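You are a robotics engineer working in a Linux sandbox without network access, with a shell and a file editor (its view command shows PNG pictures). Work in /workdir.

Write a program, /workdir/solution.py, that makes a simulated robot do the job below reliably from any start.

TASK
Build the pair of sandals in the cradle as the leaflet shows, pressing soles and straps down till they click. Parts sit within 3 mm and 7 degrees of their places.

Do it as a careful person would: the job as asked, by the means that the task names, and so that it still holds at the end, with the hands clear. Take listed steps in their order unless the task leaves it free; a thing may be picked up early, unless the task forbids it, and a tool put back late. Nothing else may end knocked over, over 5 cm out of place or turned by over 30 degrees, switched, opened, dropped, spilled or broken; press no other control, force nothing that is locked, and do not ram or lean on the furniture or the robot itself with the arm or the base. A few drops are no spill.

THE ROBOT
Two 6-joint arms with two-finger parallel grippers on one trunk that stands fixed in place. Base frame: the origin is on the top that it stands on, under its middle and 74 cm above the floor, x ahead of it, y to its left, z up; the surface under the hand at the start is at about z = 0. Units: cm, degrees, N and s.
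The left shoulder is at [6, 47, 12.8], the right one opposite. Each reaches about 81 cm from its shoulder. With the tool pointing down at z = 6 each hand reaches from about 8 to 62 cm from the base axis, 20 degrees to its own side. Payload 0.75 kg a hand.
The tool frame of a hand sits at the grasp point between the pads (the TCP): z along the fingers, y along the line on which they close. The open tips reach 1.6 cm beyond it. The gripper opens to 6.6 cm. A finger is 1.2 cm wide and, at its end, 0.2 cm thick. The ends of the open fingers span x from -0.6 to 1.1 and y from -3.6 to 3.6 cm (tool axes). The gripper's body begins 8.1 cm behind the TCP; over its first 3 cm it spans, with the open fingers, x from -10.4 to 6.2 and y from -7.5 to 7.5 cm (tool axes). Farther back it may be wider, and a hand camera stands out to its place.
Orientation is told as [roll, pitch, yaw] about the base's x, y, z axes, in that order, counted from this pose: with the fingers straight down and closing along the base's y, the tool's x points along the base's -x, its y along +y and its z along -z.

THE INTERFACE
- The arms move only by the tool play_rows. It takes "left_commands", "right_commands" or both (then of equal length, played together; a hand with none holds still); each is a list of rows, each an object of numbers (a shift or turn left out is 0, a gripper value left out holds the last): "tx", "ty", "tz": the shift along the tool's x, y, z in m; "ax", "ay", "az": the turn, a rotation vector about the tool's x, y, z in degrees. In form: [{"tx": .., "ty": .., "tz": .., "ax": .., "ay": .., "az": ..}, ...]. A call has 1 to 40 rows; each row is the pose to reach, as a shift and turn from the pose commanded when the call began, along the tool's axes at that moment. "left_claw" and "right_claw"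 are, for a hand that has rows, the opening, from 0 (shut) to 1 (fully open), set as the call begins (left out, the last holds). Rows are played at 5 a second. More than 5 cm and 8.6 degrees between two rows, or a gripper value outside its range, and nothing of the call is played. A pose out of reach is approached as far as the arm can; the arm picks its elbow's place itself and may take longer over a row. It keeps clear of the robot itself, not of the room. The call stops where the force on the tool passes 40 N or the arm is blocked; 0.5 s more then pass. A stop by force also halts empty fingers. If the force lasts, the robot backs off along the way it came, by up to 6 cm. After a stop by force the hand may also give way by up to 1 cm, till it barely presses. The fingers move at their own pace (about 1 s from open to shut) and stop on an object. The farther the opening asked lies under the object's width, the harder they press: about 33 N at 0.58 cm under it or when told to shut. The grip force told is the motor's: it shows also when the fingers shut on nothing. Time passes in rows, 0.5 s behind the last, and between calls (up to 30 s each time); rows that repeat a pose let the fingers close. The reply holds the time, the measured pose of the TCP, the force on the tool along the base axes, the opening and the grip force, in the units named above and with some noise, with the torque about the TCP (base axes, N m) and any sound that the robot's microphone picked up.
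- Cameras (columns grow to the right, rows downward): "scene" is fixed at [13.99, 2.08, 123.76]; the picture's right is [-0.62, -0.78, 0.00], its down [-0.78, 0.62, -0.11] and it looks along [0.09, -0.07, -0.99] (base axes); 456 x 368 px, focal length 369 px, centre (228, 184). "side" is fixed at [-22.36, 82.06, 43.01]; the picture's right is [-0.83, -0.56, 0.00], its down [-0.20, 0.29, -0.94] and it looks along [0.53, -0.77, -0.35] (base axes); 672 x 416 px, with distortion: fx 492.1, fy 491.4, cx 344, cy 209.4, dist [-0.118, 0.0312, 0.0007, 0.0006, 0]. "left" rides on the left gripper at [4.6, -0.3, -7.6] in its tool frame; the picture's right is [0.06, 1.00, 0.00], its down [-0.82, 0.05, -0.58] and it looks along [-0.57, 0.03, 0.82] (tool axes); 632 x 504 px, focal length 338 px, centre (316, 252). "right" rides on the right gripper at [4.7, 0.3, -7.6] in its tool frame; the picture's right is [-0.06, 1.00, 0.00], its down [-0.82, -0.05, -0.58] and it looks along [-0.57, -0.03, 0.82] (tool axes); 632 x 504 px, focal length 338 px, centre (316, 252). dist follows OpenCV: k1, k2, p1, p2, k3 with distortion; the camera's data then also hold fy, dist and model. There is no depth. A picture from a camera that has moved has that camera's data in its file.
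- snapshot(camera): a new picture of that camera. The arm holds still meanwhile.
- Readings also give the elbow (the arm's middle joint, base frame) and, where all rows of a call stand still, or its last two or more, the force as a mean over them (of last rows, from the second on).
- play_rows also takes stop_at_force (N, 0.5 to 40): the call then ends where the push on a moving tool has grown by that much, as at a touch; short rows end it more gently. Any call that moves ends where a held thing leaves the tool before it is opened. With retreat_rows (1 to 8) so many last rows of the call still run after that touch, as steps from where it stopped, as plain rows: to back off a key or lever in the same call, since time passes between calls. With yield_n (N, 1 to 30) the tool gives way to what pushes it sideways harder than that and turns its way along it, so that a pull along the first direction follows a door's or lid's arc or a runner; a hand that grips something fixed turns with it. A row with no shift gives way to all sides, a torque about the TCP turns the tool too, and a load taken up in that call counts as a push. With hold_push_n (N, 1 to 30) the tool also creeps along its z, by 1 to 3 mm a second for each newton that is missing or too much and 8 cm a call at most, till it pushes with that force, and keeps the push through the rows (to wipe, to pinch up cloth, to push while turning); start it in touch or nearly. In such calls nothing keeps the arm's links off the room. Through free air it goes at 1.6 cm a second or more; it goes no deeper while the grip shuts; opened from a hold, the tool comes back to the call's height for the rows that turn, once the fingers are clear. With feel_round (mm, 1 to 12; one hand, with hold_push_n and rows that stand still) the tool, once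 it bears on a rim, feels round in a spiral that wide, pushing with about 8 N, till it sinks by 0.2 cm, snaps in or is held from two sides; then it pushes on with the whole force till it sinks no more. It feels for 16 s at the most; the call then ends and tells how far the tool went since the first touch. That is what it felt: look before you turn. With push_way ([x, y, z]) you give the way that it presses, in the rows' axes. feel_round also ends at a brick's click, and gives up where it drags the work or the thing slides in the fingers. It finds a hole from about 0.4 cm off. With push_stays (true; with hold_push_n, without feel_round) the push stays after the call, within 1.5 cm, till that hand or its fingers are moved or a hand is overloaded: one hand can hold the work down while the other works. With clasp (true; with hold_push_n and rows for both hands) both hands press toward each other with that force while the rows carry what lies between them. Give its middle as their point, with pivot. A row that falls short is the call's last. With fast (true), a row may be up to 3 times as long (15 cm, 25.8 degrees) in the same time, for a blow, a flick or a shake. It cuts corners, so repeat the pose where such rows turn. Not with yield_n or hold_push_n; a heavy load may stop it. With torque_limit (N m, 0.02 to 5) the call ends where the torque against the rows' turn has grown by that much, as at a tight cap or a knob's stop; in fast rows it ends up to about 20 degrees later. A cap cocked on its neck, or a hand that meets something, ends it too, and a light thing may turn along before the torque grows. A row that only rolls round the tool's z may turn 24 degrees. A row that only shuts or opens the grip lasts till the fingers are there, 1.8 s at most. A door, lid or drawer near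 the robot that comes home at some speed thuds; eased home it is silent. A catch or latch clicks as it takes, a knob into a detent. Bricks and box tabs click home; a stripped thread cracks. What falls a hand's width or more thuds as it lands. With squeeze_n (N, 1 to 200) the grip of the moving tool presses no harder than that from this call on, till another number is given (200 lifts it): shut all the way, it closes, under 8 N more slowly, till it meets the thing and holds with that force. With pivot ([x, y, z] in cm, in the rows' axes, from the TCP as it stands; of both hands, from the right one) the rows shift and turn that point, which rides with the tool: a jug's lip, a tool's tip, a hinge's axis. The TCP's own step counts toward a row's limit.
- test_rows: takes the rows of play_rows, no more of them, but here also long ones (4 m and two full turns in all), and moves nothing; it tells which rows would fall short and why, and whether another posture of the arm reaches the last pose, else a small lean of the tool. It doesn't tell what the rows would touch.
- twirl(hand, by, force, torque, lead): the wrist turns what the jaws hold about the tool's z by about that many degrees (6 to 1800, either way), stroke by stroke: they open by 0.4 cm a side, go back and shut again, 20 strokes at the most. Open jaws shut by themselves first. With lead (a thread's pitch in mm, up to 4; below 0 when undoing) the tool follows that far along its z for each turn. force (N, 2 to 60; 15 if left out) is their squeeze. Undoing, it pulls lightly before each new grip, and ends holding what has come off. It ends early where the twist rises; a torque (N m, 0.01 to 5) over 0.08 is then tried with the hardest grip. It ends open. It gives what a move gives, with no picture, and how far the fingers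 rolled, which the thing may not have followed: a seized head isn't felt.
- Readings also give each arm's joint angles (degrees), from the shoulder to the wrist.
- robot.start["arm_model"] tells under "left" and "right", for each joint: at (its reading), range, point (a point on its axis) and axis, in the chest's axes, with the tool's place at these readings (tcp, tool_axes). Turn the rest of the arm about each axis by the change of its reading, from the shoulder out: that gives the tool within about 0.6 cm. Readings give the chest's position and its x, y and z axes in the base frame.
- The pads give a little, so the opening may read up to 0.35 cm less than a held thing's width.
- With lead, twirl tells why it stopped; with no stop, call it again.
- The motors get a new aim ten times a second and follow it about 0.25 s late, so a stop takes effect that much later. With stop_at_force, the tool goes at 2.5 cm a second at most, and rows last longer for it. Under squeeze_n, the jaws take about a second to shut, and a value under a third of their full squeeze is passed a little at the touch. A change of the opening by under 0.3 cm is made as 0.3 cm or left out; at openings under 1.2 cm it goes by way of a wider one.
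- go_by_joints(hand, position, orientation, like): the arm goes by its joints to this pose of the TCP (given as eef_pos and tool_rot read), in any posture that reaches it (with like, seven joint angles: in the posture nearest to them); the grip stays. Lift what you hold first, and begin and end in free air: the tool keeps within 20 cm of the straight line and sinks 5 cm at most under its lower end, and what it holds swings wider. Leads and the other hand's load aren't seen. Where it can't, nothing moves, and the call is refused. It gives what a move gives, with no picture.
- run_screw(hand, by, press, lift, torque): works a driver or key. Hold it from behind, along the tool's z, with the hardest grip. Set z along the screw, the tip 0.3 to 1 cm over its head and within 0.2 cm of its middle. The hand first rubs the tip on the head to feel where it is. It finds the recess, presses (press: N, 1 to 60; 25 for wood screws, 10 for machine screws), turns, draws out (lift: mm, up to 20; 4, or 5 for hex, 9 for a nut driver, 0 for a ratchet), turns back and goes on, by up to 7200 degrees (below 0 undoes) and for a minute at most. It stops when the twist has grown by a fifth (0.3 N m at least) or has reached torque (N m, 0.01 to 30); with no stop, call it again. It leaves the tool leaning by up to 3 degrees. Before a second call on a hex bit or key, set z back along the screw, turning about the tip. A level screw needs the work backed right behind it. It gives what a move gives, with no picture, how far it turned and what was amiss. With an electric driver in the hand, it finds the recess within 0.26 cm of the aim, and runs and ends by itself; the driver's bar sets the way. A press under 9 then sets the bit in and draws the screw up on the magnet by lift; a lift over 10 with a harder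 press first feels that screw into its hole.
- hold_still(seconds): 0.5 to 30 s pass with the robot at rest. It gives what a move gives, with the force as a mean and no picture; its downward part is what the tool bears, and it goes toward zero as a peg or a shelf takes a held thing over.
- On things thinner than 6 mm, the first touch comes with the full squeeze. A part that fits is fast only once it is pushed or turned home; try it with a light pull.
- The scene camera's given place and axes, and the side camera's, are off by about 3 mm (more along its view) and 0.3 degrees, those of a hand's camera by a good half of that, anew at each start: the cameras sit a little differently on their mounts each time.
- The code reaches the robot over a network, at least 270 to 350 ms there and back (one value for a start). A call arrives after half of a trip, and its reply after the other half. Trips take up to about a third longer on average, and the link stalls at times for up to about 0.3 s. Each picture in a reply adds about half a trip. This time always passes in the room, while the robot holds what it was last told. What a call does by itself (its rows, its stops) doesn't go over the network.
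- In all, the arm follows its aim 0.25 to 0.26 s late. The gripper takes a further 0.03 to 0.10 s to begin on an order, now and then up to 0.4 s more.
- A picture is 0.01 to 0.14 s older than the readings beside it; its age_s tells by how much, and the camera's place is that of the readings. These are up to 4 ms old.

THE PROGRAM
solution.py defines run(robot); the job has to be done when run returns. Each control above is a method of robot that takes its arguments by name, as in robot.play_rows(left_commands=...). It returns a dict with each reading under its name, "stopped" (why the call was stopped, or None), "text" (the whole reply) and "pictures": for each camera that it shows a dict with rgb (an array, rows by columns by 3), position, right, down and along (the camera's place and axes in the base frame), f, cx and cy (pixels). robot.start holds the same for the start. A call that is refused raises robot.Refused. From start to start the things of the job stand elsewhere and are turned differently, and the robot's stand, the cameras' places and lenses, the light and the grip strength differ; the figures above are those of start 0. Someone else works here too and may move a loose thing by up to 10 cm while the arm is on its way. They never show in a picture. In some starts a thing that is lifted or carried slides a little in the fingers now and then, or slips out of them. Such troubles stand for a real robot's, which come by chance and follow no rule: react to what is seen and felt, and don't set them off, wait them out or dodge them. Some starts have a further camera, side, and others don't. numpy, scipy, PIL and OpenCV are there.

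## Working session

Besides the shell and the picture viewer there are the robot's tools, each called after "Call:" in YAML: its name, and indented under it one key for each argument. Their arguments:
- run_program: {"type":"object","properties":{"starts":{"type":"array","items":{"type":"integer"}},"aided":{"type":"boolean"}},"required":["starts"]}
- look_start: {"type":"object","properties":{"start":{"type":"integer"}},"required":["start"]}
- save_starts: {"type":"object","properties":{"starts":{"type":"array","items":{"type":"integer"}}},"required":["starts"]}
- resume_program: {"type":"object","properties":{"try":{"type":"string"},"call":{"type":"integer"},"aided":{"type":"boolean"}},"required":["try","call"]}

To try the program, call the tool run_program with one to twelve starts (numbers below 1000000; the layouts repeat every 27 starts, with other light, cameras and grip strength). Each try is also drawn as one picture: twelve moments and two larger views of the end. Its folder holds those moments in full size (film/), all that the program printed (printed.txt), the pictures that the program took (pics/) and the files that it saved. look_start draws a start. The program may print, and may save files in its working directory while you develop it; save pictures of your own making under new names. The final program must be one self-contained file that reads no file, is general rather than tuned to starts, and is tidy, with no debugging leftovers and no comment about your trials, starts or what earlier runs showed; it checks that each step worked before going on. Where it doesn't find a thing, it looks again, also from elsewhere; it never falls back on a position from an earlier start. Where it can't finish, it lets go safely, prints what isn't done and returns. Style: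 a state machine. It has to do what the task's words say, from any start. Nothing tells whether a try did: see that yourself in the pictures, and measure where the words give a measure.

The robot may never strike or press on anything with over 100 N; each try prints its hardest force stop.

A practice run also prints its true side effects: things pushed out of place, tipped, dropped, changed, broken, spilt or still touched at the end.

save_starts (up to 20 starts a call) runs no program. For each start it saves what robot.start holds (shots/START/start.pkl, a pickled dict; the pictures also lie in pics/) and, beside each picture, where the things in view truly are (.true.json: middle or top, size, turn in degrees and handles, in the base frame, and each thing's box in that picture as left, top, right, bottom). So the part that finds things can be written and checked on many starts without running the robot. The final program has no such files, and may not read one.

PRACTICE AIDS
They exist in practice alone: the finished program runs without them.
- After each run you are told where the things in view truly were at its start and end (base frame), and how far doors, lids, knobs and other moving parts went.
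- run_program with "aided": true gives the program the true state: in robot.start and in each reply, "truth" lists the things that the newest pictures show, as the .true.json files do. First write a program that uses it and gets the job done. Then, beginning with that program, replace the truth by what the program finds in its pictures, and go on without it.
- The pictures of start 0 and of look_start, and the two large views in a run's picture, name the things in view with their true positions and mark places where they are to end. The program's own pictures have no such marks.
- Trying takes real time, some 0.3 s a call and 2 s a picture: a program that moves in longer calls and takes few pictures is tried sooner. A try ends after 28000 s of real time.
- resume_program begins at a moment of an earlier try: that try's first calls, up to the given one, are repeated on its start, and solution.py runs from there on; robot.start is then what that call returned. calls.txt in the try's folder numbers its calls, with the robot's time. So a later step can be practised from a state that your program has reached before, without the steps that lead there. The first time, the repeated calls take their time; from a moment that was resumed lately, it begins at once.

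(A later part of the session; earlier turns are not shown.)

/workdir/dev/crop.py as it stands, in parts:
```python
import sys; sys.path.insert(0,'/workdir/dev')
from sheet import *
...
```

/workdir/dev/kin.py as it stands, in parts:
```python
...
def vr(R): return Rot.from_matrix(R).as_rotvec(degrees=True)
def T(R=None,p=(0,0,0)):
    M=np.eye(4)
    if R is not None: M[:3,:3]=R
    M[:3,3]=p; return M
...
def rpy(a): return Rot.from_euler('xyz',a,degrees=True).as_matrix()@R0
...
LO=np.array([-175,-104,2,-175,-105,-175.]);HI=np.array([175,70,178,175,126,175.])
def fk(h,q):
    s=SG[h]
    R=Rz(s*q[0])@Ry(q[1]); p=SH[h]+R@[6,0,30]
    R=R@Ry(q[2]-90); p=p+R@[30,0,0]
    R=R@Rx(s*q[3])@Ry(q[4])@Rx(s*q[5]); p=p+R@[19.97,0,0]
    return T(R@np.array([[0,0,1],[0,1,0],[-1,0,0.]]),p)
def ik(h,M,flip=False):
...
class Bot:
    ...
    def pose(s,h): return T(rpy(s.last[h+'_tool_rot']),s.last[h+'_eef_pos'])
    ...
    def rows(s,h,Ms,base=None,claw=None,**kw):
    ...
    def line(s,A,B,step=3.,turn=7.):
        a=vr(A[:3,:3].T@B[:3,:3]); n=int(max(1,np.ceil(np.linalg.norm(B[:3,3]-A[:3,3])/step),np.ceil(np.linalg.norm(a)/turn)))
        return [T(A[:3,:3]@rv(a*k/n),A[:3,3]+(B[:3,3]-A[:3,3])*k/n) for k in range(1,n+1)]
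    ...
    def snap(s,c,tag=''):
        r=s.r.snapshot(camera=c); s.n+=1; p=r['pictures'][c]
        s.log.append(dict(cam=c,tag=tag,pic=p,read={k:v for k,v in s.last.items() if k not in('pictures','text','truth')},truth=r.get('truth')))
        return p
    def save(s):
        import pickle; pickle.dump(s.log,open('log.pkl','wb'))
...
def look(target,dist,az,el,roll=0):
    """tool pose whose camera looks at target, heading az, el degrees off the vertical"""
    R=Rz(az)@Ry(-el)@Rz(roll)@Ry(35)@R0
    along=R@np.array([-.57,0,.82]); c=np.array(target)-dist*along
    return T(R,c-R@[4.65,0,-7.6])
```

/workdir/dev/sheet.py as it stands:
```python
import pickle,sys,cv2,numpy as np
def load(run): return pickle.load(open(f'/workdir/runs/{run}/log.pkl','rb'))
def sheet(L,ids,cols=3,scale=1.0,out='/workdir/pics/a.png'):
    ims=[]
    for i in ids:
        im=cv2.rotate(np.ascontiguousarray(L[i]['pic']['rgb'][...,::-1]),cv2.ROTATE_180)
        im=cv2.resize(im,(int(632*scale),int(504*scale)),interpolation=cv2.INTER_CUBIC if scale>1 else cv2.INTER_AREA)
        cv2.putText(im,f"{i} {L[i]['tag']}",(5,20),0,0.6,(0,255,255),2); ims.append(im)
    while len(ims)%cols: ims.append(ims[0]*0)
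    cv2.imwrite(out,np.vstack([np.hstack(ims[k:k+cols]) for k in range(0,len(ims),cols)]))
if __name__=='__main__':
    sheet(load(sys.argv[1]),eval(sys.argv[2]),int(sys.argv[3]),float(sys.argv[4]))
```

View /workdir/pics/a.png

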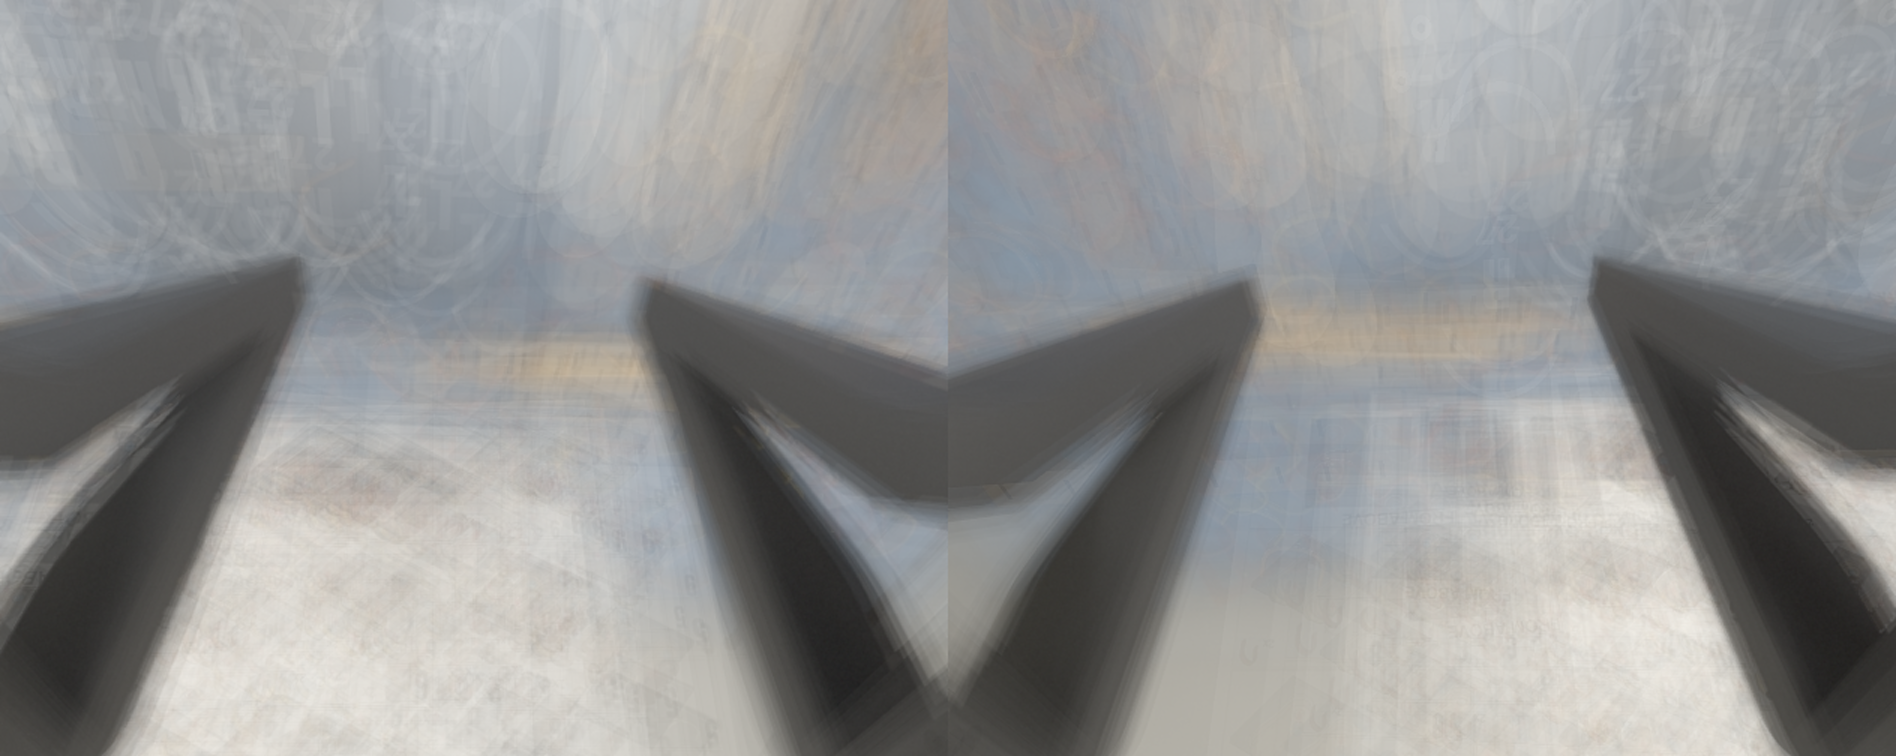

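```bash
cd /workdir; cat >> dev/kin.py <<'E'
def jgo(b,h,M,fix=0,claw=None):
    q=ik(h,M)
    if q is None or (q<LO).any() or (q>HI).any(): print('skip',M[:3,3],q); return False
    A=b.pose(h); q0=b.q(h); n=int(np.ceil(max(np.abs(q-q0).max()/4,np.linalg.norm(M[:3,3]-A[:3,3])/2.5,1)))
    Ms=[]
    for k in range(1,n+1):
        P=fk(h,q0+(q-q0)*k/n); P[2,3]=max(P[2,3],min(A[2,3],M[2,3])); Ms.append(P)
    base=fk(h,q0)
    while Ms:
        b.rows(h,Ms[:20],base,claw=claw); base=Ms[:20][-1]; Ms=Ms[20:]
        if b.last['stopped']: print(b.last['stopped']); break
    for i in range(fix): b.rows(h,b.line(b.pose(h),M))
    return True
E
cat > solution.py <<'E'
import sys; sys.path.insert(0,'/workdir/dev')
from kin import *
np.set_printoptions(precision=2,suppress=True,linewidth=200)
def run(robot):
    b=Bot(robot)
    for h,s in (('left',1),('right',-1)):
        jgo(b,h,T(rpy([0,-45,0]),[42,s*47,35]))
        for c in (1,.8,.6,.4,.2,0,1):
            b.rows(h,[b.pose(h)]*6,claw=c); b.snap(h,f'open {b.last[h+"_opening"]}')
    jgo(b,'right',look((30,12,20),32,90,75))
    for yaw in (0,-45,-90,-135,-180,45):
        if jgo(b,'left',T(rpy([0,0,yaw]),[30,12,12])): b.snap('right',f'yaw {yaw}')
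    jgo(b,'left',T(rpy([0,0,0]),[30,12,12]))
    jgo(b,'right',T(rpy([0,0,0]),[35,-40,25]))
    h='left'
    M=T(rpy([0,-20,0]),[26,2,8]); jgo(b,h,M)
    def rep(t):
        P=b.pose(h); print(t,'dp mm',(P[:3,3]-M[:3,3])*10,'dr',vr(P[:3,:3]@M[:3,:3].T),'dq',ik(h,P)-ik(h,M),'F',b.last[h+'_contact_force'],b.last[h+'_wrist_torque'],b.last['t'])
    rep('arr'); b.snap(h,'arr')
    for i in range(2): b.last=robot.hold_still(seconds=2); rep('hold')
    for i in range(5): b.rows(h,[M]); rep('fix')
    b.snap(h,'fixed')
    for ax in range(3):
        for st in [.1]*6+[-.1]*12+[.1]*6:
            P=b.pose(h); Q=P.copy(); Q[ax,3]+=st; b.rows(h,[Q]); rep(f'{ax} {st}')
    for ax in range(3):
        for st in [3,-3,-3,3]:
            P=b.pose(h); Q=P.copy(); Q[ax,3]+=st; b.rows(h,[Q]); rep(f'big {ax} {st}'); b.snap(h,f'big {ax} {st}')
    b.save()
E
```

```text
(no output)
```

Call:
run_program:
  starts: [0]

```text
start 0: the program ran to its end; ended at 195 s after 153 calls; force stops 0; side effects: none; picture: runs/005_start0/film.png
truly, at the start (base frame, cm): left outsole middle [25.0, 8.5, 0.8], turned -3.0 degrees; heel cushion middle [22.3, 42.5, 0.8], turned -6.0 degrees; right outsole middle [21.1, -24.1, 0.8], turned 175.0 degrees; heel cushion middle [24.3, -63.4, 0.8], turned -152.0 degrees; left cork midsole middle [24.4, 19.6, 0.9], turned 5.0 degrees; left footbed middle [13.8, 29.2, 0.4], turned -4.0 degrees; heel strap middle [1.5, 28.0, 0.9], turned 0.0 degrees; ankle strap middle [56.3, 38.8, 0.8], turned 138.0 degrees; middle strap middle [50.5, 21.3, 0.8], turned 147.0 degrees; toe strap middle [29.3, 32.6, 0.8], turned 53.0 degrees; right cork midsole middle [25.4, -36.2, 0.9], turned -5.0 degrees; right footbed middle [26.4, -49.3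, 0.4], turned 5.0 degrees; heel strap middle [41.2, -57.1, 0.9], turned 57.0 degrees; ankle strap middle [43.3, -15.0, 0.8], turned -165.0 degrees; middle strap middle [51.7, -47.8, 0.8], turned 104.0 degrees; toe strap middle [31.5, -50.3, 1.5], turned 58.0 degrees
truly, at the end (base frame, cm): left outsole middle [25.0, 8.5, 0.8], turned -3.0 degrees; heel cushion middle [22.3, 42.5, 0.8], turned -6.0 degrees; right outsole middle [21.1, -24.1, 0.8], turned 175.0 degrees; heel cushion middle [24.3, -63.4, 0.8], turned -152.0 degrees; left cork midsole middle [24.4, 19.6, 0.9], turned 5.0 degrees; left footbed middle [13.8, 29.2, 0.4], turned -4.0 degrees; heel strap middle [1.5, 28.0, 0.9], turned 0.0 degrees; ankle strap middle [56.3, 38.8, 0.8], turned 138.0 degrees; middle strap middle [50.5, 21.3, 0.8], turned 147.0 degrees; toe strap middle [29.3, 32.6, 0.8], turned 53.0 degrees; right cork midsole middle [25.4, -36.2, 0.9], turned -5.0 degrees; right footbed middle [26.4, -49.3, 0.4], turned 5.0 degrees; heel strap middle [41.2, -57.1, 0.9], turned 57.0 degrees; ankle strap middle [43.3, -15.0, 0.8], turned -165.0 degrees; middle strap middle [51.7, -47.8, 0.8], turned 104.0 degrees; toe strap middle [31.5, -50.3, 1.5], turned 58.0 degrees
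[-0.09 -0.2  -0.53] dq [ 0.34  0.67 -0.31 -0.25 -0.51  0.07] F [1.4, -2.6, 0.5] [0.02, 0.05, -0.09] 171.9
2 0.1 dp mm [-1.4 -3.7 -3.8] dr [-0.  -0.2 -0.5] dq [ 0.35  0.72 -0.38 -0.27 -0.4   0.08] F [1.3, -3.0, 1.0] [-0.1, 0.04, -0.09] 172.9
2 0.1 dp mm [-1.6 -3.1 -3.8] dr [ 0.19 -0.2  -0.43] dq [ 0.37  0.73 -0.39 -0.3  -0.19  0.11] F [-0.5, 0.4, 1.4] [-0.05, -0.03, -0.09] 173.9
2 0.1 dp mm [-1.6 -2.1 -4.1] dr [ 0.28 -0.1  -0.4 ] dq [ 0.31  0.64 -0.21 -0.22 -0.18  0.06] F [-0.1, 0.7, -1.0] [-0.06, 0.0, -0.08] 174.9
2 0.1 dp mm [-1.6 -1.7 -4. ] dr [ 0.47 -0.1  -0.33] dq [ 0.32  0.68 -0.3  -0.24  0.06  0.06] F [-0.7, 1.9, -1.4] [-0.08, -0.02, -0.02] 175.9
2 0.1 dp mm [-1.8 -1.2 -3.8] dr [ 0.66 -0.1  -0.26] dq [ 0.35  0.7  -0.36 -0.27  0.32  0.08] F [-1.8, 2.6, -2.1] [-0.08, -0.04, -0.04] 176.9
big 0 3 dp mm [28.7  1.3  1.4] dr [ 0.19 -0.2   0.27] dq [-3.25  1.47 -2.7   0.14  0.27 -3.32] F [-2.2, 7.8, -0.1] [0.05, 0.02, 0.08] 177.9
big 0 -3 dp mm [ 0.5 -2.7 -7.4] dr [ 0.94  0.19 -0.36] dq [ 0.05  1.5  -1.05  0.01  0.38 -0.47] F [3.0, -9.1, -1.3] [0.05, 0.04, -0.06] 179.4
big 0 -3 dp mm [-30.7  -5.   -7.1] dr [ 0.75 -0.01 -0.53] dq [ 3.85  0.3   0.94 -0.41  0.67  3.45] F [1.8, -9.4, -2.3] [-0.05, 0.03, -0.07] 181.0
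big 0 3 dp mm [-1.4  1.7 -3.1] dr [ 0.75 -0.2   0.17] dq [ 0.27  0.29  0.19 -0.43  0.37  0.5 ] F [-0.9, 4.0, -0.7] [0.05, 0.04, 0.11] 182.5
big 1 3 dp mm [-3.6 26.7 -4.4] dr [ 0.66 -0.   -0.36] dq [-0.46 -4.16  7.72 -0.69 -2.98  0.48] F [1.7, -8.7, -1.8] [0.04, 0.08, 0.03] 184.0
big 1 -3 dp mm [0.1 2.6 1.8] dr [ 0.  -0.3  0.3] dq [ 0.03 -0.54  0.6  -0.35  0.01  0.47] F [-1.0, 8.1, -0.1] [-0.09, -0.07, 0.04] 185.4
big 1 -3 dp mm [  0.7 -27.7   1.4] dr [ 0.09 -0.3   0.33] dq [ 0.95  5.18 -8.97  0.16  4.03 -0.14] F [-2.6, 8.6, 0.0] [-0.1, -0.04, 0.06] 186.9
big 1 3 dp mm [-2.4 -5.1 -7.1] dr [ 0.94  0.09 -0.56] dq [ 0.5   1.71 -1.44 -0.08  0.61 -0.26] F [1.5, -8.9, -1.8] [0.05, 0.07, -0.02] 188.4
big 2 3 dp mm [-2.3  0.9 19.2] dr [ 1.22  0.09 -0.26] dq [ 0.33 -0.8  -2.56  0.39  4.31 -1.61] F [-0.2, 0.2, -3.1] [-0.11, -0.03, 0.06] 189.9
big 2 -3 dp mm [-1.7 -2.8  5.7] dr [-0.47 -0.1  -0.67] dq [ 0.25 -0.39 -0.48  0.13  0.22 -0.57] F [0.4, -0.5, 2.1] [0.08, 0.1, -0.03] 191.3
big 2 -3 dp mm [ -1.5  -3.3 -23.9] dr [-0.47 -0.2  -0.67] dq [ 0.28  1.82  1.91 -0.81 -4.06  1.38] F [0.0, -1.3, 2.2] [0.09, 0.06, -0.05] 193.0
big 2 3 dp mm [ -2.2   2.3 -10.9] dr [1.13 0.2  0.01] dq [ 0.23  0.91  0.66 -0.22 -0.31  0.45] F [-0.7, 0.8, -3.1] [-0.09, -0.05, 0.04] 194.5
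```

```bash
cd /workdir; R=$(ls -d runs/*|tail -1); echo $R; awk 'NR<=34 || (NR>56 && NR%2==0) || NR>80' $R/printed.txt | sed 's/  */ /g' | cut -c1-150; python3 dev/sheet.py $(basename $R) "[0,2,5,14,15,16,17,18,19]" 3 1
```

```text
runs/005_start0
arr dp mm [1.5 4.4 2.4] dr [ 0.09 -0.1 0.13] dq [-0.27 -0.79 0.84 -0.12 -0.02 -0.1 ] F [-0.7, 7.1, 0.4] [0.09, 0.08, 0.0] 92.2
hold dp mm [2.7 3.8 2.7] dr [ 0. -0.5 0.2] dq [-0.25 -0.71 0.76 -0.55 -0.13 0.19] F [-1.3, 6.5, 0.3] [0.11, 0.05, -0.04] 95.5
hold dp mm [2.6 3.3 2.7] dr [-0.09 -0.5 0.17] dq [-0.23 -0.69 0.72 -0.53 -0.21 0.2 ] F [-1.1, 4.8, 1.1] [0.07, 0.06, -0.02] 98.2
fix dp mm [1.5 1.2 0.5] dr [-0.09 -0.2 0.27] dq [-0.14 -0.18 0.25 -0.22 -0.14 0.26] F [-1.9, 7.7, -0.1] [0.08, -0.02, 0.06] 99.3
fix dp mm [-0.1 -0.6 -0.4] dr [-0.19 -0. 0.23] dq [ 0.02 0.07 -0.03 0.01 -0.12 0.31] F [-2.8, 7.9, 0.0] [0.01, -0.06, 0.03] 100.3
fix dp mm [-0.1 -1.1 -0.4] dr [ 0. 0.1 -0.1] dq [ 0.01 0.2 -0.28 0.13 0.06 -0.17] F [-1.4, 4.2, -0.4] [0.05, -0.04, 0.1] 101.3
fix dp mm [-0.2 -0.7 -0.4] dr [ 0.19 0.1 -0.13] dq [ 0.02 0.23 -0.33 0.1 0.24 -0.24] F [-0.6, 4.5, -1.3] [-0.1, -0.05, 0.06] 102.3
fix dp mm [-0.3 -0.8 -0.4] dr [ 0.19 0.1 -0.13] dq [ 0.04 0.24 -0.35 0.1 0.26 -0.23] F [-0.8, 3.6, -0.5] [-0.07, -0.06, 0.08] 103.3
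0 0.1 dp mm [-0.2 -0.8 -0.3] dr [ 0.19 0.1 -0.23] dq [ 0.02 0.22 -0.33 0.11 0.22 -0.34] F [-2.0, 5.1, 0.1] [-0.06, 0.0, 0.0] 104.9
0 0.1 dp mm [ 0.4 -0.8 -0.1] dr [ 0.28 -0.1 -0.3 ] dq [ 0.04 0.26 -0.39 -0.12 0.28 -0.33] F [-1.4, 4.6, 0.0] [-0.05, 0.06, -0.06] 105.9
0 0.1 dp mm [ 0.4 -0.9 0. ] dr [ 0.19 -0.1 -0.33] dq [ 0.03 0.21 -0.33 -0.1 0.16 -0.34] F [-1.2, 6.3, 0.1] [-0.04, 0.02, -0.01] 107.0
0 0.1 dp mm [ 0.5 -1.1 -0.1] dr [ 0.19 -0.1 -0.33] dq [ 0.03 0.26 -0.38 -0.1 0.17 -0.35] F [-1.2, 3.6, 0.2] [0.0, 0.05, 0.04] 108.0
0 0.1 dp mm [ 0.6 -1.2 0. ] dr [ 0.19 -0.1 -0.23] dq [ 0.02 0.3 -0.47 -0.1 0.25 -0.28] F [-0.6, 4.9, -0.4] [-0.01, 0.02, 0.07] 109.0
0 0.1 dp mm [ 0.7 -1.3 0. ] dr [ 0.19 -0.1 -0.23] dq [ 0.01 0.32 -0.51 -0.09 0.26 -0.29] F [-3.4, 4.7, -0.3] [0.02, 0.04, 0.08] 110.0
0 -0.1 dp mm [ 0.8 -1.4 0.1] dr [ 0.19 -0.1 -0.23] dq [ 0. 0.33 -0.55 -0.09 0.29 -0.31] F [-2.0, 4.9, -0.6] [-0.01, 0.0, 0.09] 111.0
0 -0.1 dp mm [ 0.9 -1.5 0.1] dr [ 0.19 -0.1 -0.23] dq [-0. 0.36 -0.59 -0.09 0.3 -0.33] F [-2.0, 3.8, 0.6] [-0.07, 0.0, 0.0] 112.0
0 -0.1 dp mm [ 0.9 -1.5 0.1] dr [ 0.19 -0.1 -0.23] dq [-0. 0.36 -0.59 -0.09 0.3 -0.33] F [-0.9, 4.6, -0.3] [-0.06, 0.04, -0.07] 113.0
0 -0.1 dp mm [ 0.9 -1.6 0.2] dr [ 0.19 -0.1 -0.23] dq [-0. 0.37 -0.63 -0.08 0.33 -0.33] F [-0.3, -0.3, 0.2] [-0.01, 0.08, -0.02] 114.0
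0 -0.1 dp mm [ 0.9 -1.6 0.1] dr [ 0.19 -0.1 -0.23] dq [-0. 0.38 -0.62 -0.08 0.31 -0.33] F [1.1, 0.2, 0.5] [0.01, 0.05, -0.11] 115.0
0 -0.1 dp mm [ 0.2 -1.8 0.2] dr [ 0.09 -0.1 -0.17] dq [ 0.08 0.33 -0.56 -0.08 0.26 -0.16] F [1.2, -1.2, 0.3] [-0.03, 0.05, -0.09] 116.0
0 -0.1 dp mm [ 0. -1.8 0.1] dr [ 0.09 -0.1 -0.17] dq [ 0.1 0.32 -0.53 -0.08 0.25 -0.13] F [2.1, -1.1, 0.3] [-0.01, 0.07, -0.11] 117.0
0 -0.1 dp mm [-0.7 -2.3 0.1] dr [ 0.09 -0.1 -0.17] dq [ 0.2 0.38 -0.62 -0.08 0.32 -0.04] F [0.5, -1.5, 0.5] [-0.06, 0.01, -0.08] 118.1
0 -0.1 dp mm [-1.7 -2.2 0.1] dr [ 0.09 -0.1 -0.17] dq [ 0.32 0.31 -0.51 -0.1 0.31 0.08] F [1.3, 0.6, -0.5] [-0.1, 0.06, -0.14] 119.1
0 -0.1 dp mm [-1.8 -2.1 0. ] dr [ 0.09 -0.1 -0.17] dq [ 0.32 0.29 -0.46 -0.1 0.28 0.1 ] F [2.1, -3.9, 0.4] [0.01, 0.09, -0.09] 120.1
0 -0.1 dp mm [-3.2 -2.8 -0.2] dr [-0. -0.2 -0.1] dq [ 0.54 0.31 -0.43 -0.22 0.23 0.47] F [2.3, -4.4, 0.6] [0.02, 0.06, -0.08] 121.1
0 -0.1 dp mm [-4.3 -3.2 -0.2] dr [-0. -0.2 -0.1] dq [ 0.68 0.33 -0.45 -0.23 0.29 0.6 ] F [0.7, -2.7, 0.9] [-0.03, 0.03, -0.11] 122.2
0 0.1 dp mm [-4.4 -3. -0.4] dr [ 0.09 -0.2 -0.17] dq [ 0.7 0.34 -0.43 -0.24 0.33 0.53] F [2.3, -3.9, 0.7] [-0.01, 0.05, -0.08] 123.1
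0 0.1 dp mm [-4.5 -2.9 -0.5] dr [ 0.09 -0.2 -0.17] dq [ 0.71 0.32 -0.39 -0.25 0.3 0.56] F [1.1, -4.0, 0.9] [0.04, 0.03, -0.01] 124.2
0 0.1 dp mm [-4.5 -2.8 -0.6] dr [ 0.09 -0.1 -0.17] dq [ 0.66 0.32 -0.39 -0.14 0.3 0.47] F [0.4, -1.2, 0.7] [0.03, 0.04, 0.03] 125.1
0 0.1 dp mm [-4.5 -2.8 -0.6] dr [ 0.09 -0.1 -0.17] dq [ 0.66 0.32 -0.39 -0.14 0.3 0.47] F [-0.1, -0.8, 1.2] [0.03, 0.03, 0.07] 126.1
0 0.1 dp mm [-4.3 -2.7 -0.7] dr [ 0.09 -0.1 -0.17] dq [ 0.64 0.32 -0.36 -0.14 0.28 0.45] F [-1.0, 0.5, -0.2] [-0.05, -0.01, 0.08] 127.1
0 0.1 dp mm [-4.1 -2.6 -0.7] dr [ 0.09 -0.2 -0.17] dq [ 0.65 0.3 -0.31 -0.25 0.23 0.52] F [-1.0, 1.0, -1.0] [-0.04, 0.01, 0.12] 128.1
1 0.1 dp mm [-4. -2.6 -0.6] dr [ 0.09 -0.2 -0.17] dq [ 0.64 0.3 -0.33 -0.25 0.25 0.5 ] F [0.4, -3.7, 0.4] [0.03, 0.04, 0.08] 129.1
1 0.1 dp mm [-3.4 -1.7 -1.4] dr [ 0.19 -0.1 -0.13] dq [ 0.51 0.29 -0.18 -0.17 0.18 0.4 ] F [0.9, -6.5, 0.1] [0.05, 0.06, 0.1] 130.2
2 0.1 dp mm [-1.9 -2.1 -3.6] dr [ 0.56 -0.1 0.01] dq [ 0.39 0.84 -0.64 -0.24 0.46 0.35] F [0.7, -4.1, -1.2] [-0.11, -0.07, 0.06] 154.5
2 0.1 dp mm [-1.9 -1.7 -3.4] dr [ 0.66 -0.1 0.04] dq [ 0.39 0.82 -0.65 -0.25 0.58 0.34] F [1.0, -6.3, -1.6] [-0.08, -0.03, 0.04] 156.5
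2 0.1 dp mm [-2. -1. -2.9] dr [ 1.03 -0. -0.02] dq [ 0.38 0.87 -0.85 -0.17 1.07 0.06] F [0.8, -3.1, -2.8] [-0.08, -0.06, 0.04] 158.5
2 -0.1 dp mm [-2.1 -1. -2.8] dr [ 0.94 -0. -0.06] dq [ 0.38 0.79 -0.75 -0.16 0.94 0.06] F [1.1, -6.0, -1.8] [0.06, 0.02, 0.1] 160.5
2 -0.1 dp mm [-2. -1.6 -2.5] dr [ 0.75 -0. -0.13] dq [ 0.37 0.76 -0.76 -0.12 0.78 0.02] F [1.6, -3.2, -1.3] [0.1, 0.06, 0.03] 162.8
2 -0.1 dp mm [-1.6 -2.5 -2.2] dr [ 0.47 -0.1 -0.23] dq [ 0.35 0.73 -0.74 -0.18 0.48 0.03] F [0.8, -4.6, -0.2] [0.06, 0.01, 0.05] 164.8
2 -0.1 dp mm [-1.9 -2.9 -3. ] dr [ 0.28 -0.1 -0.3 ] dq [ 0.38 0.71 -0.55 -0.18 0.13 0.11] F [0.5, -5.5, 0.6] [0.09, 0.08, 0.01] 166.9
2 -0.1 dp mm [-1.8 -3.2 -3.4] dr [ 0.09 -0.1 -0.37] dq [ 0.35 0.67 -0.41 -0.17 -0.18 0.11] F [1.2, -5.2, 0.9] [0.12, 0.06, 0.04] 168.8
2 -0.1 dp mm [-1.4 -4. -3.5] dr [-0.09 -0.2 -0.53] dq [ 0.34 0.69 -0.39 -0.24 -0.46 0.05] F [0.3, -2.3, 1.4] [0.07, 0.07, -0.04] 170.9
2 0.1 dp mm [-1.4 -3.7 -3.8] dr [-0. -0.2 -0.5] dq [ 0.35 0.72 -0.38 -0.27 -0.4 0.08] F [1.3, -3.0, 1.0] [-0.1, 0.04, -0.09] 172.9
2 0.1 dp mm [-1.6 -2.1 -4.1] dr [ 0.28 -0.1 -0.4 ] dq [ 0.31 0.64 -0.21 -0.22 -0.18 0.06] F [-0.1, 0.7, -1.0] [-0.06, 0.0, -0.08] 174.9
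2 0.1 dp mm [-1.8 -1.2 -3.8] dr [ 0.66 -0.1 -0.26] dq [ 0.35 0.7 -0.36 -0.27 0.32 0.08] F [-1.8, 2.6, -2.1] [-0.08, -0.04, -0.04] 176.9
big 0 3 dp mm [28.7 1.3 1.4] dr [ 0.19 -0.2 0.27] dq [-3.25 1.47 -2.7 0.14 0.27 -3.32] F [-2.2, 7.8, -0.1] [0.05, 0.02, 0.08] 177.9
big 0 -3 dp mm [ 0.5 -2.7 -7.4] dr [ 0.94 0.19 -0.36] dq [ 0.05 1.5 -1.05 0.01 0.38 -0.47] F [3.0, -9.1, -1.3] [0.05, 0.04, -0.06] 179.4
big 0 -3 dp mm [-30.7 -5. -7.1] dr [ 0.75 -0.01 -0.53] dq [ 3.85 0.3 0.94 -0.41 0.67 3.45] F [1.8, -9.4, -2.3] [-0.05, 0.03, -0.07] 181.0
big 0 3 dp mm [-1.4 1.7 -3.1] dr [ 0.75 -0.2 0.17] dq [ 0.27 0.29 0.19 -0.43 0.37 0.5 ] F [-0.9, 4.0, -0.7] [0.05, 0.04, 0.11] 182.5
big 1 3 dp mm [-3.6 26.7 -4.4] dr [ 0.66 -0. -0.36] dq [-0.46 -4.16 7.72 -0.69 -2.98 0.48] F [1.7, -8.7, -1.8] [0.04, 0.08, 0.03] 184.0
big 1 -3 dp mm [0.1 2.6 1.8] dr [ 0. -0.3 0.3] dq [ 0.03 -0.54 0.6 -0.35 0.01 0.47] F [-1.0, 8.1, -0.1] [-0.09, -0.07, 0.04] 185.4
big 1 -3 dp mm [ 0.7 -27.7 1.4] dr [ 0.09 -0.3 0.33] dq [ 0.95 5.18 -8.97 0.16 4.03 -0.14] F [-2.6, 8.6, 0.0] [-0.1, -0.04, 0.06] 186.9
big 1 3 dp mm [-2.4 -5.1 -7.1] dr [ 0.94 0.09 -0.56] dq [ 0.5 1.71 -1.44 -0.08 0.61 -0.26] F [1.5, -8.9, -1.8] [0.05, 0.07, -0.02] 188.4
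big 2 3 dp mm [-2.3 0.9 19.2] dr [ 1.22 0.09 -0.26] dq [ 0.33 -0.8 -2.56 0.39 4.31 -1.61] F [-0.2, 0.2, -3.1] [-0.11, -0.03, 0.06] 189.9
big 2 -3 dp mm [-1.7 -2.8 5.7] dr [-0.47 -0.1 -0.67] dq [ 0.25 -0.39 -0.48 0.13 0.22 -0.57] F [0.4, -0.5, 2.1] [0.08, 0.1, -0.03] 191.3
big 2 -3 dp mm [ -1.5 -3.3 -23.9] dr [-0.47 -0.2 -0.67] dq [ 0.28 1.82 1.91 -0.81 -4.06 1.38] F [0.0, -1.3, 2.2] [0.09, 0.06, -0.05] 193.0
big 2 3 dp mm [ -2.2 2.3 -10.9] dr [1.13 0.2 0.01] dq [ 0.23 0.91 0.66 -0.22 -0.31 0.45] F [-0.7, 0.8, -3.1] [-0.09, -0.05, 0.04] 194.5
```

View /workdir/pics/a.png

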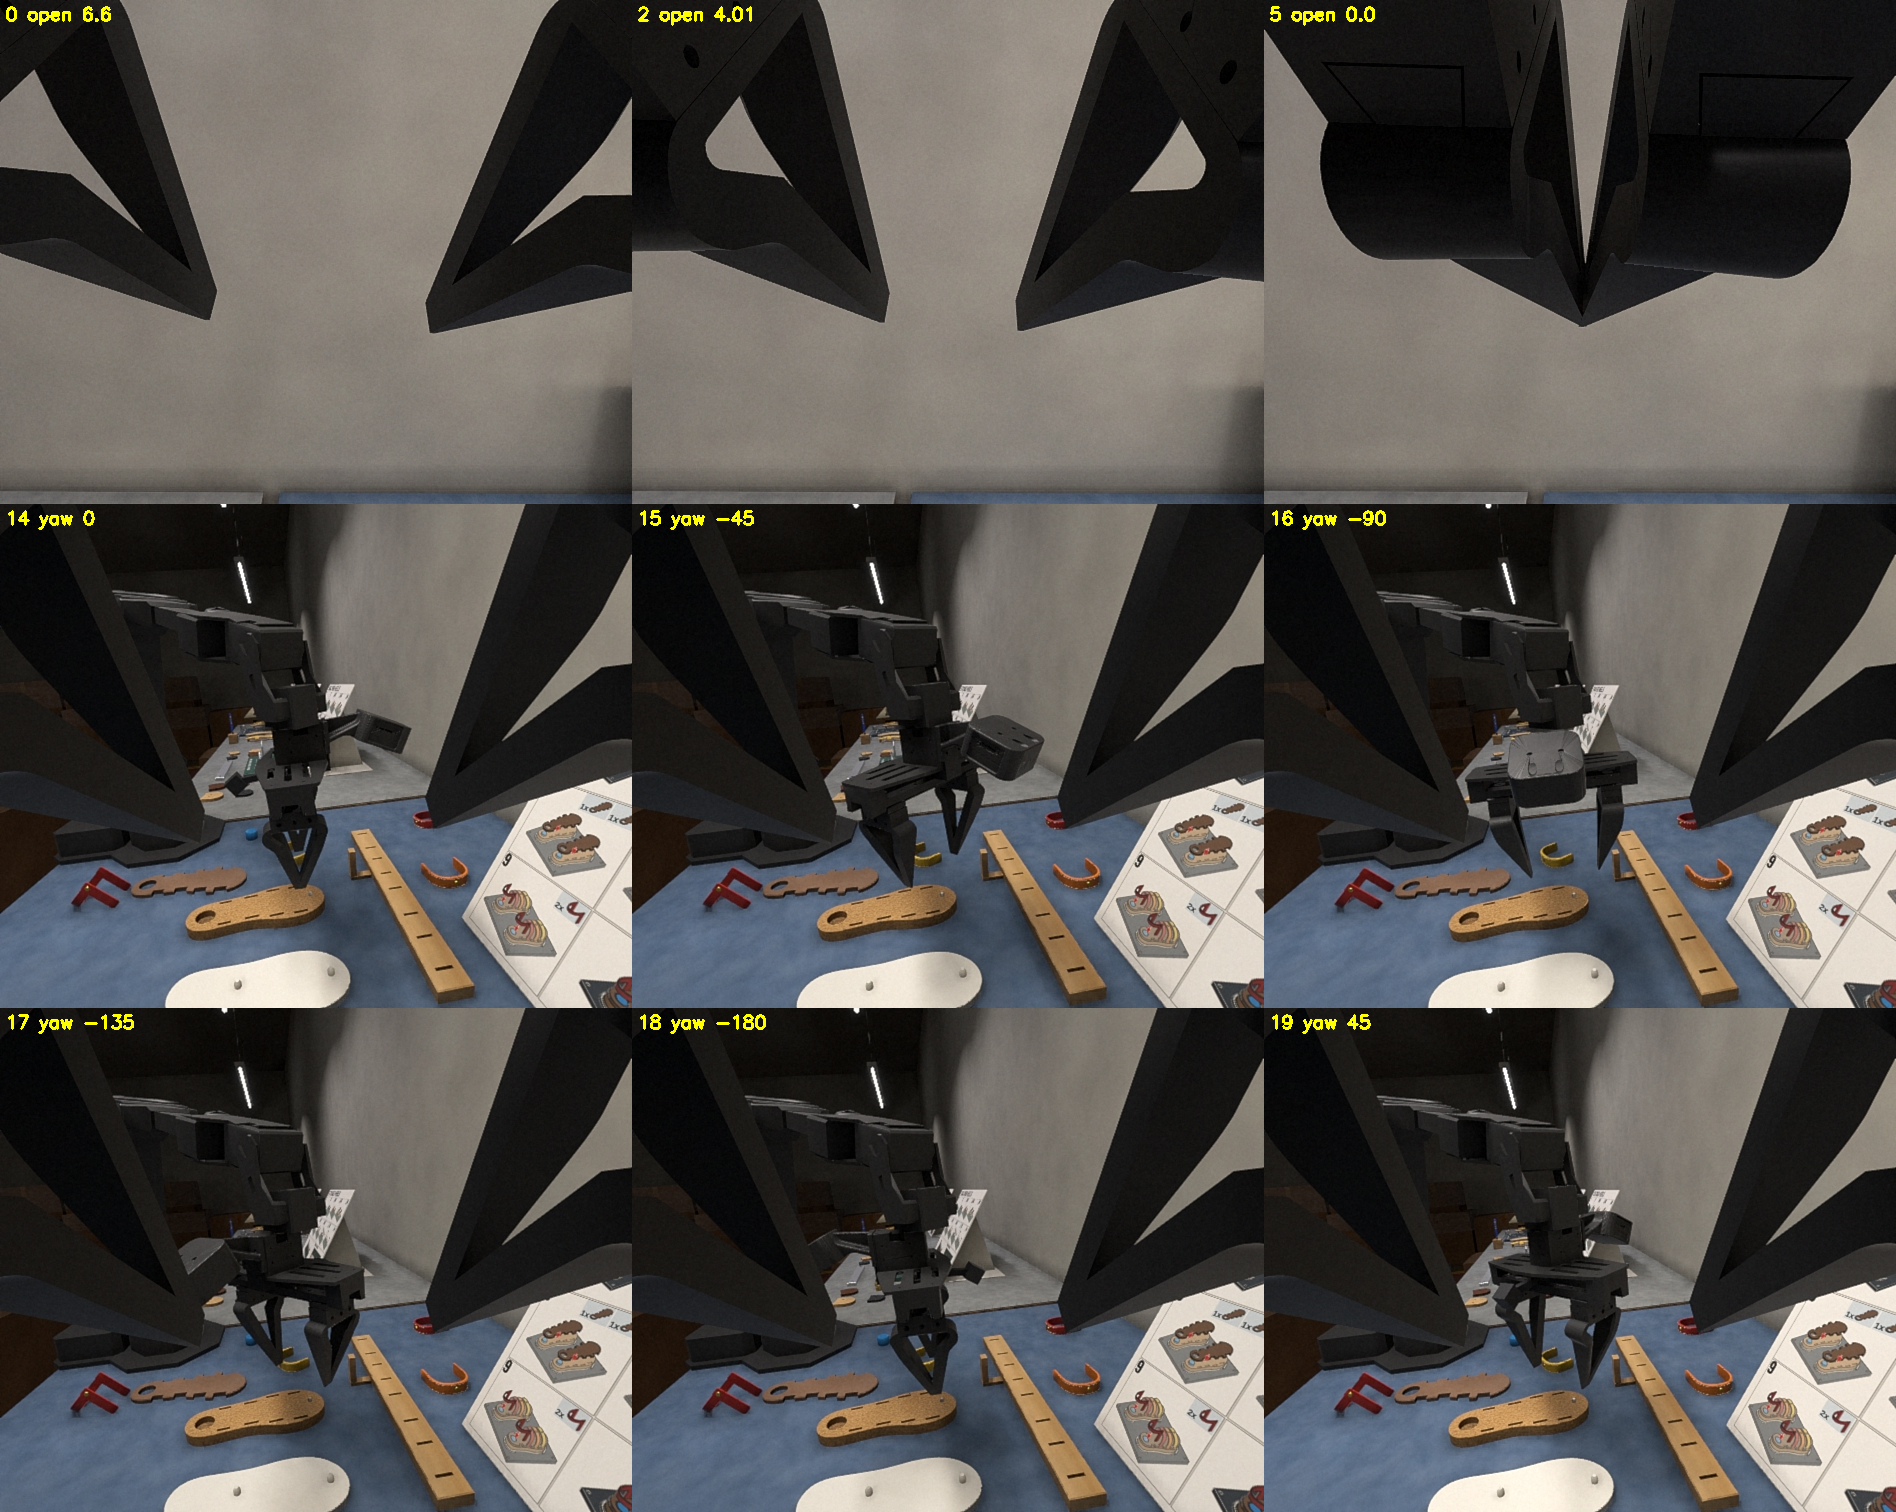

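```bash
cd /workdir
cat > dev/rect.py <<'E'
import sys; sys.path.insert(0,'/workdir/dev')
from sheet import *; from kin import *
def campose(p):
    R=np.c_[p['right'],p['down'],p['along']]; U,S,V=np.linalg.svd(R); return T(U@V,p['position'])
def rect(p,C,F,ur,vr_,res,grid=True):
    """F: plane frame; image x = u, image y = -v"""
    u=np.arange(ur[0],ur[1],1/res); v=np.arange(vr_[1],vr_[0],-1/res); U,V=np.meshgrid(u,v)
    X=np.stack([U,V,0*U,0*U+1],-1)@(inv(C)@F).T
    mx=X[...,0]/X[...,2]*p['f']+p['cx']-.5; my=X[...,1]/X[...,2]*p['f']+p['cy']-.5
    im=cv2.remap(np.ascontiguousarray(p['rgb'][...,::-1]),mx.astype('f4'),my.astype('f4'),cv2.INTER_CUBIC)
    if grid:
        for a in range(int(np.ceil(ur[0])),int(ur[1])+1):
            for b in range(int(np.ceil(vr_[0])),int(vr_[1])+1):
                cv2.circle(im,(int(round((a-ur[0])*res)),int(round((vr_[1]-b)*res))),2 if a%5==0 and b%5==0 else 1,(0,255,0) if a and b else (0,0,255),-1)
    return im
E
python3 -c "
import sys; sys.path.insert(0,'dev')
from rect import *
L=load('004_start0')
def r(i,c,yaw,ur=(-10,10),vr=(-4.5,4.5),res=45): p=L[i]['pic']; return rect(p,campose(p),T(Rz(yaw),c),ur,vr,res)
a=np.vstack([r(7,(25,8.5,.8),-3),r(14,(24.4,19.6,1.3),5),r(21,(13.8,29.2,.7),-4)])
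b=r(63,(26.5,-7.5,1),0,(-11,11),(-13.5,13.5),45)
cv2.imwrite('pics/a.png',np.hstack([a,b[:a.shape[0]]]))
"
```

```text
(no output)
```

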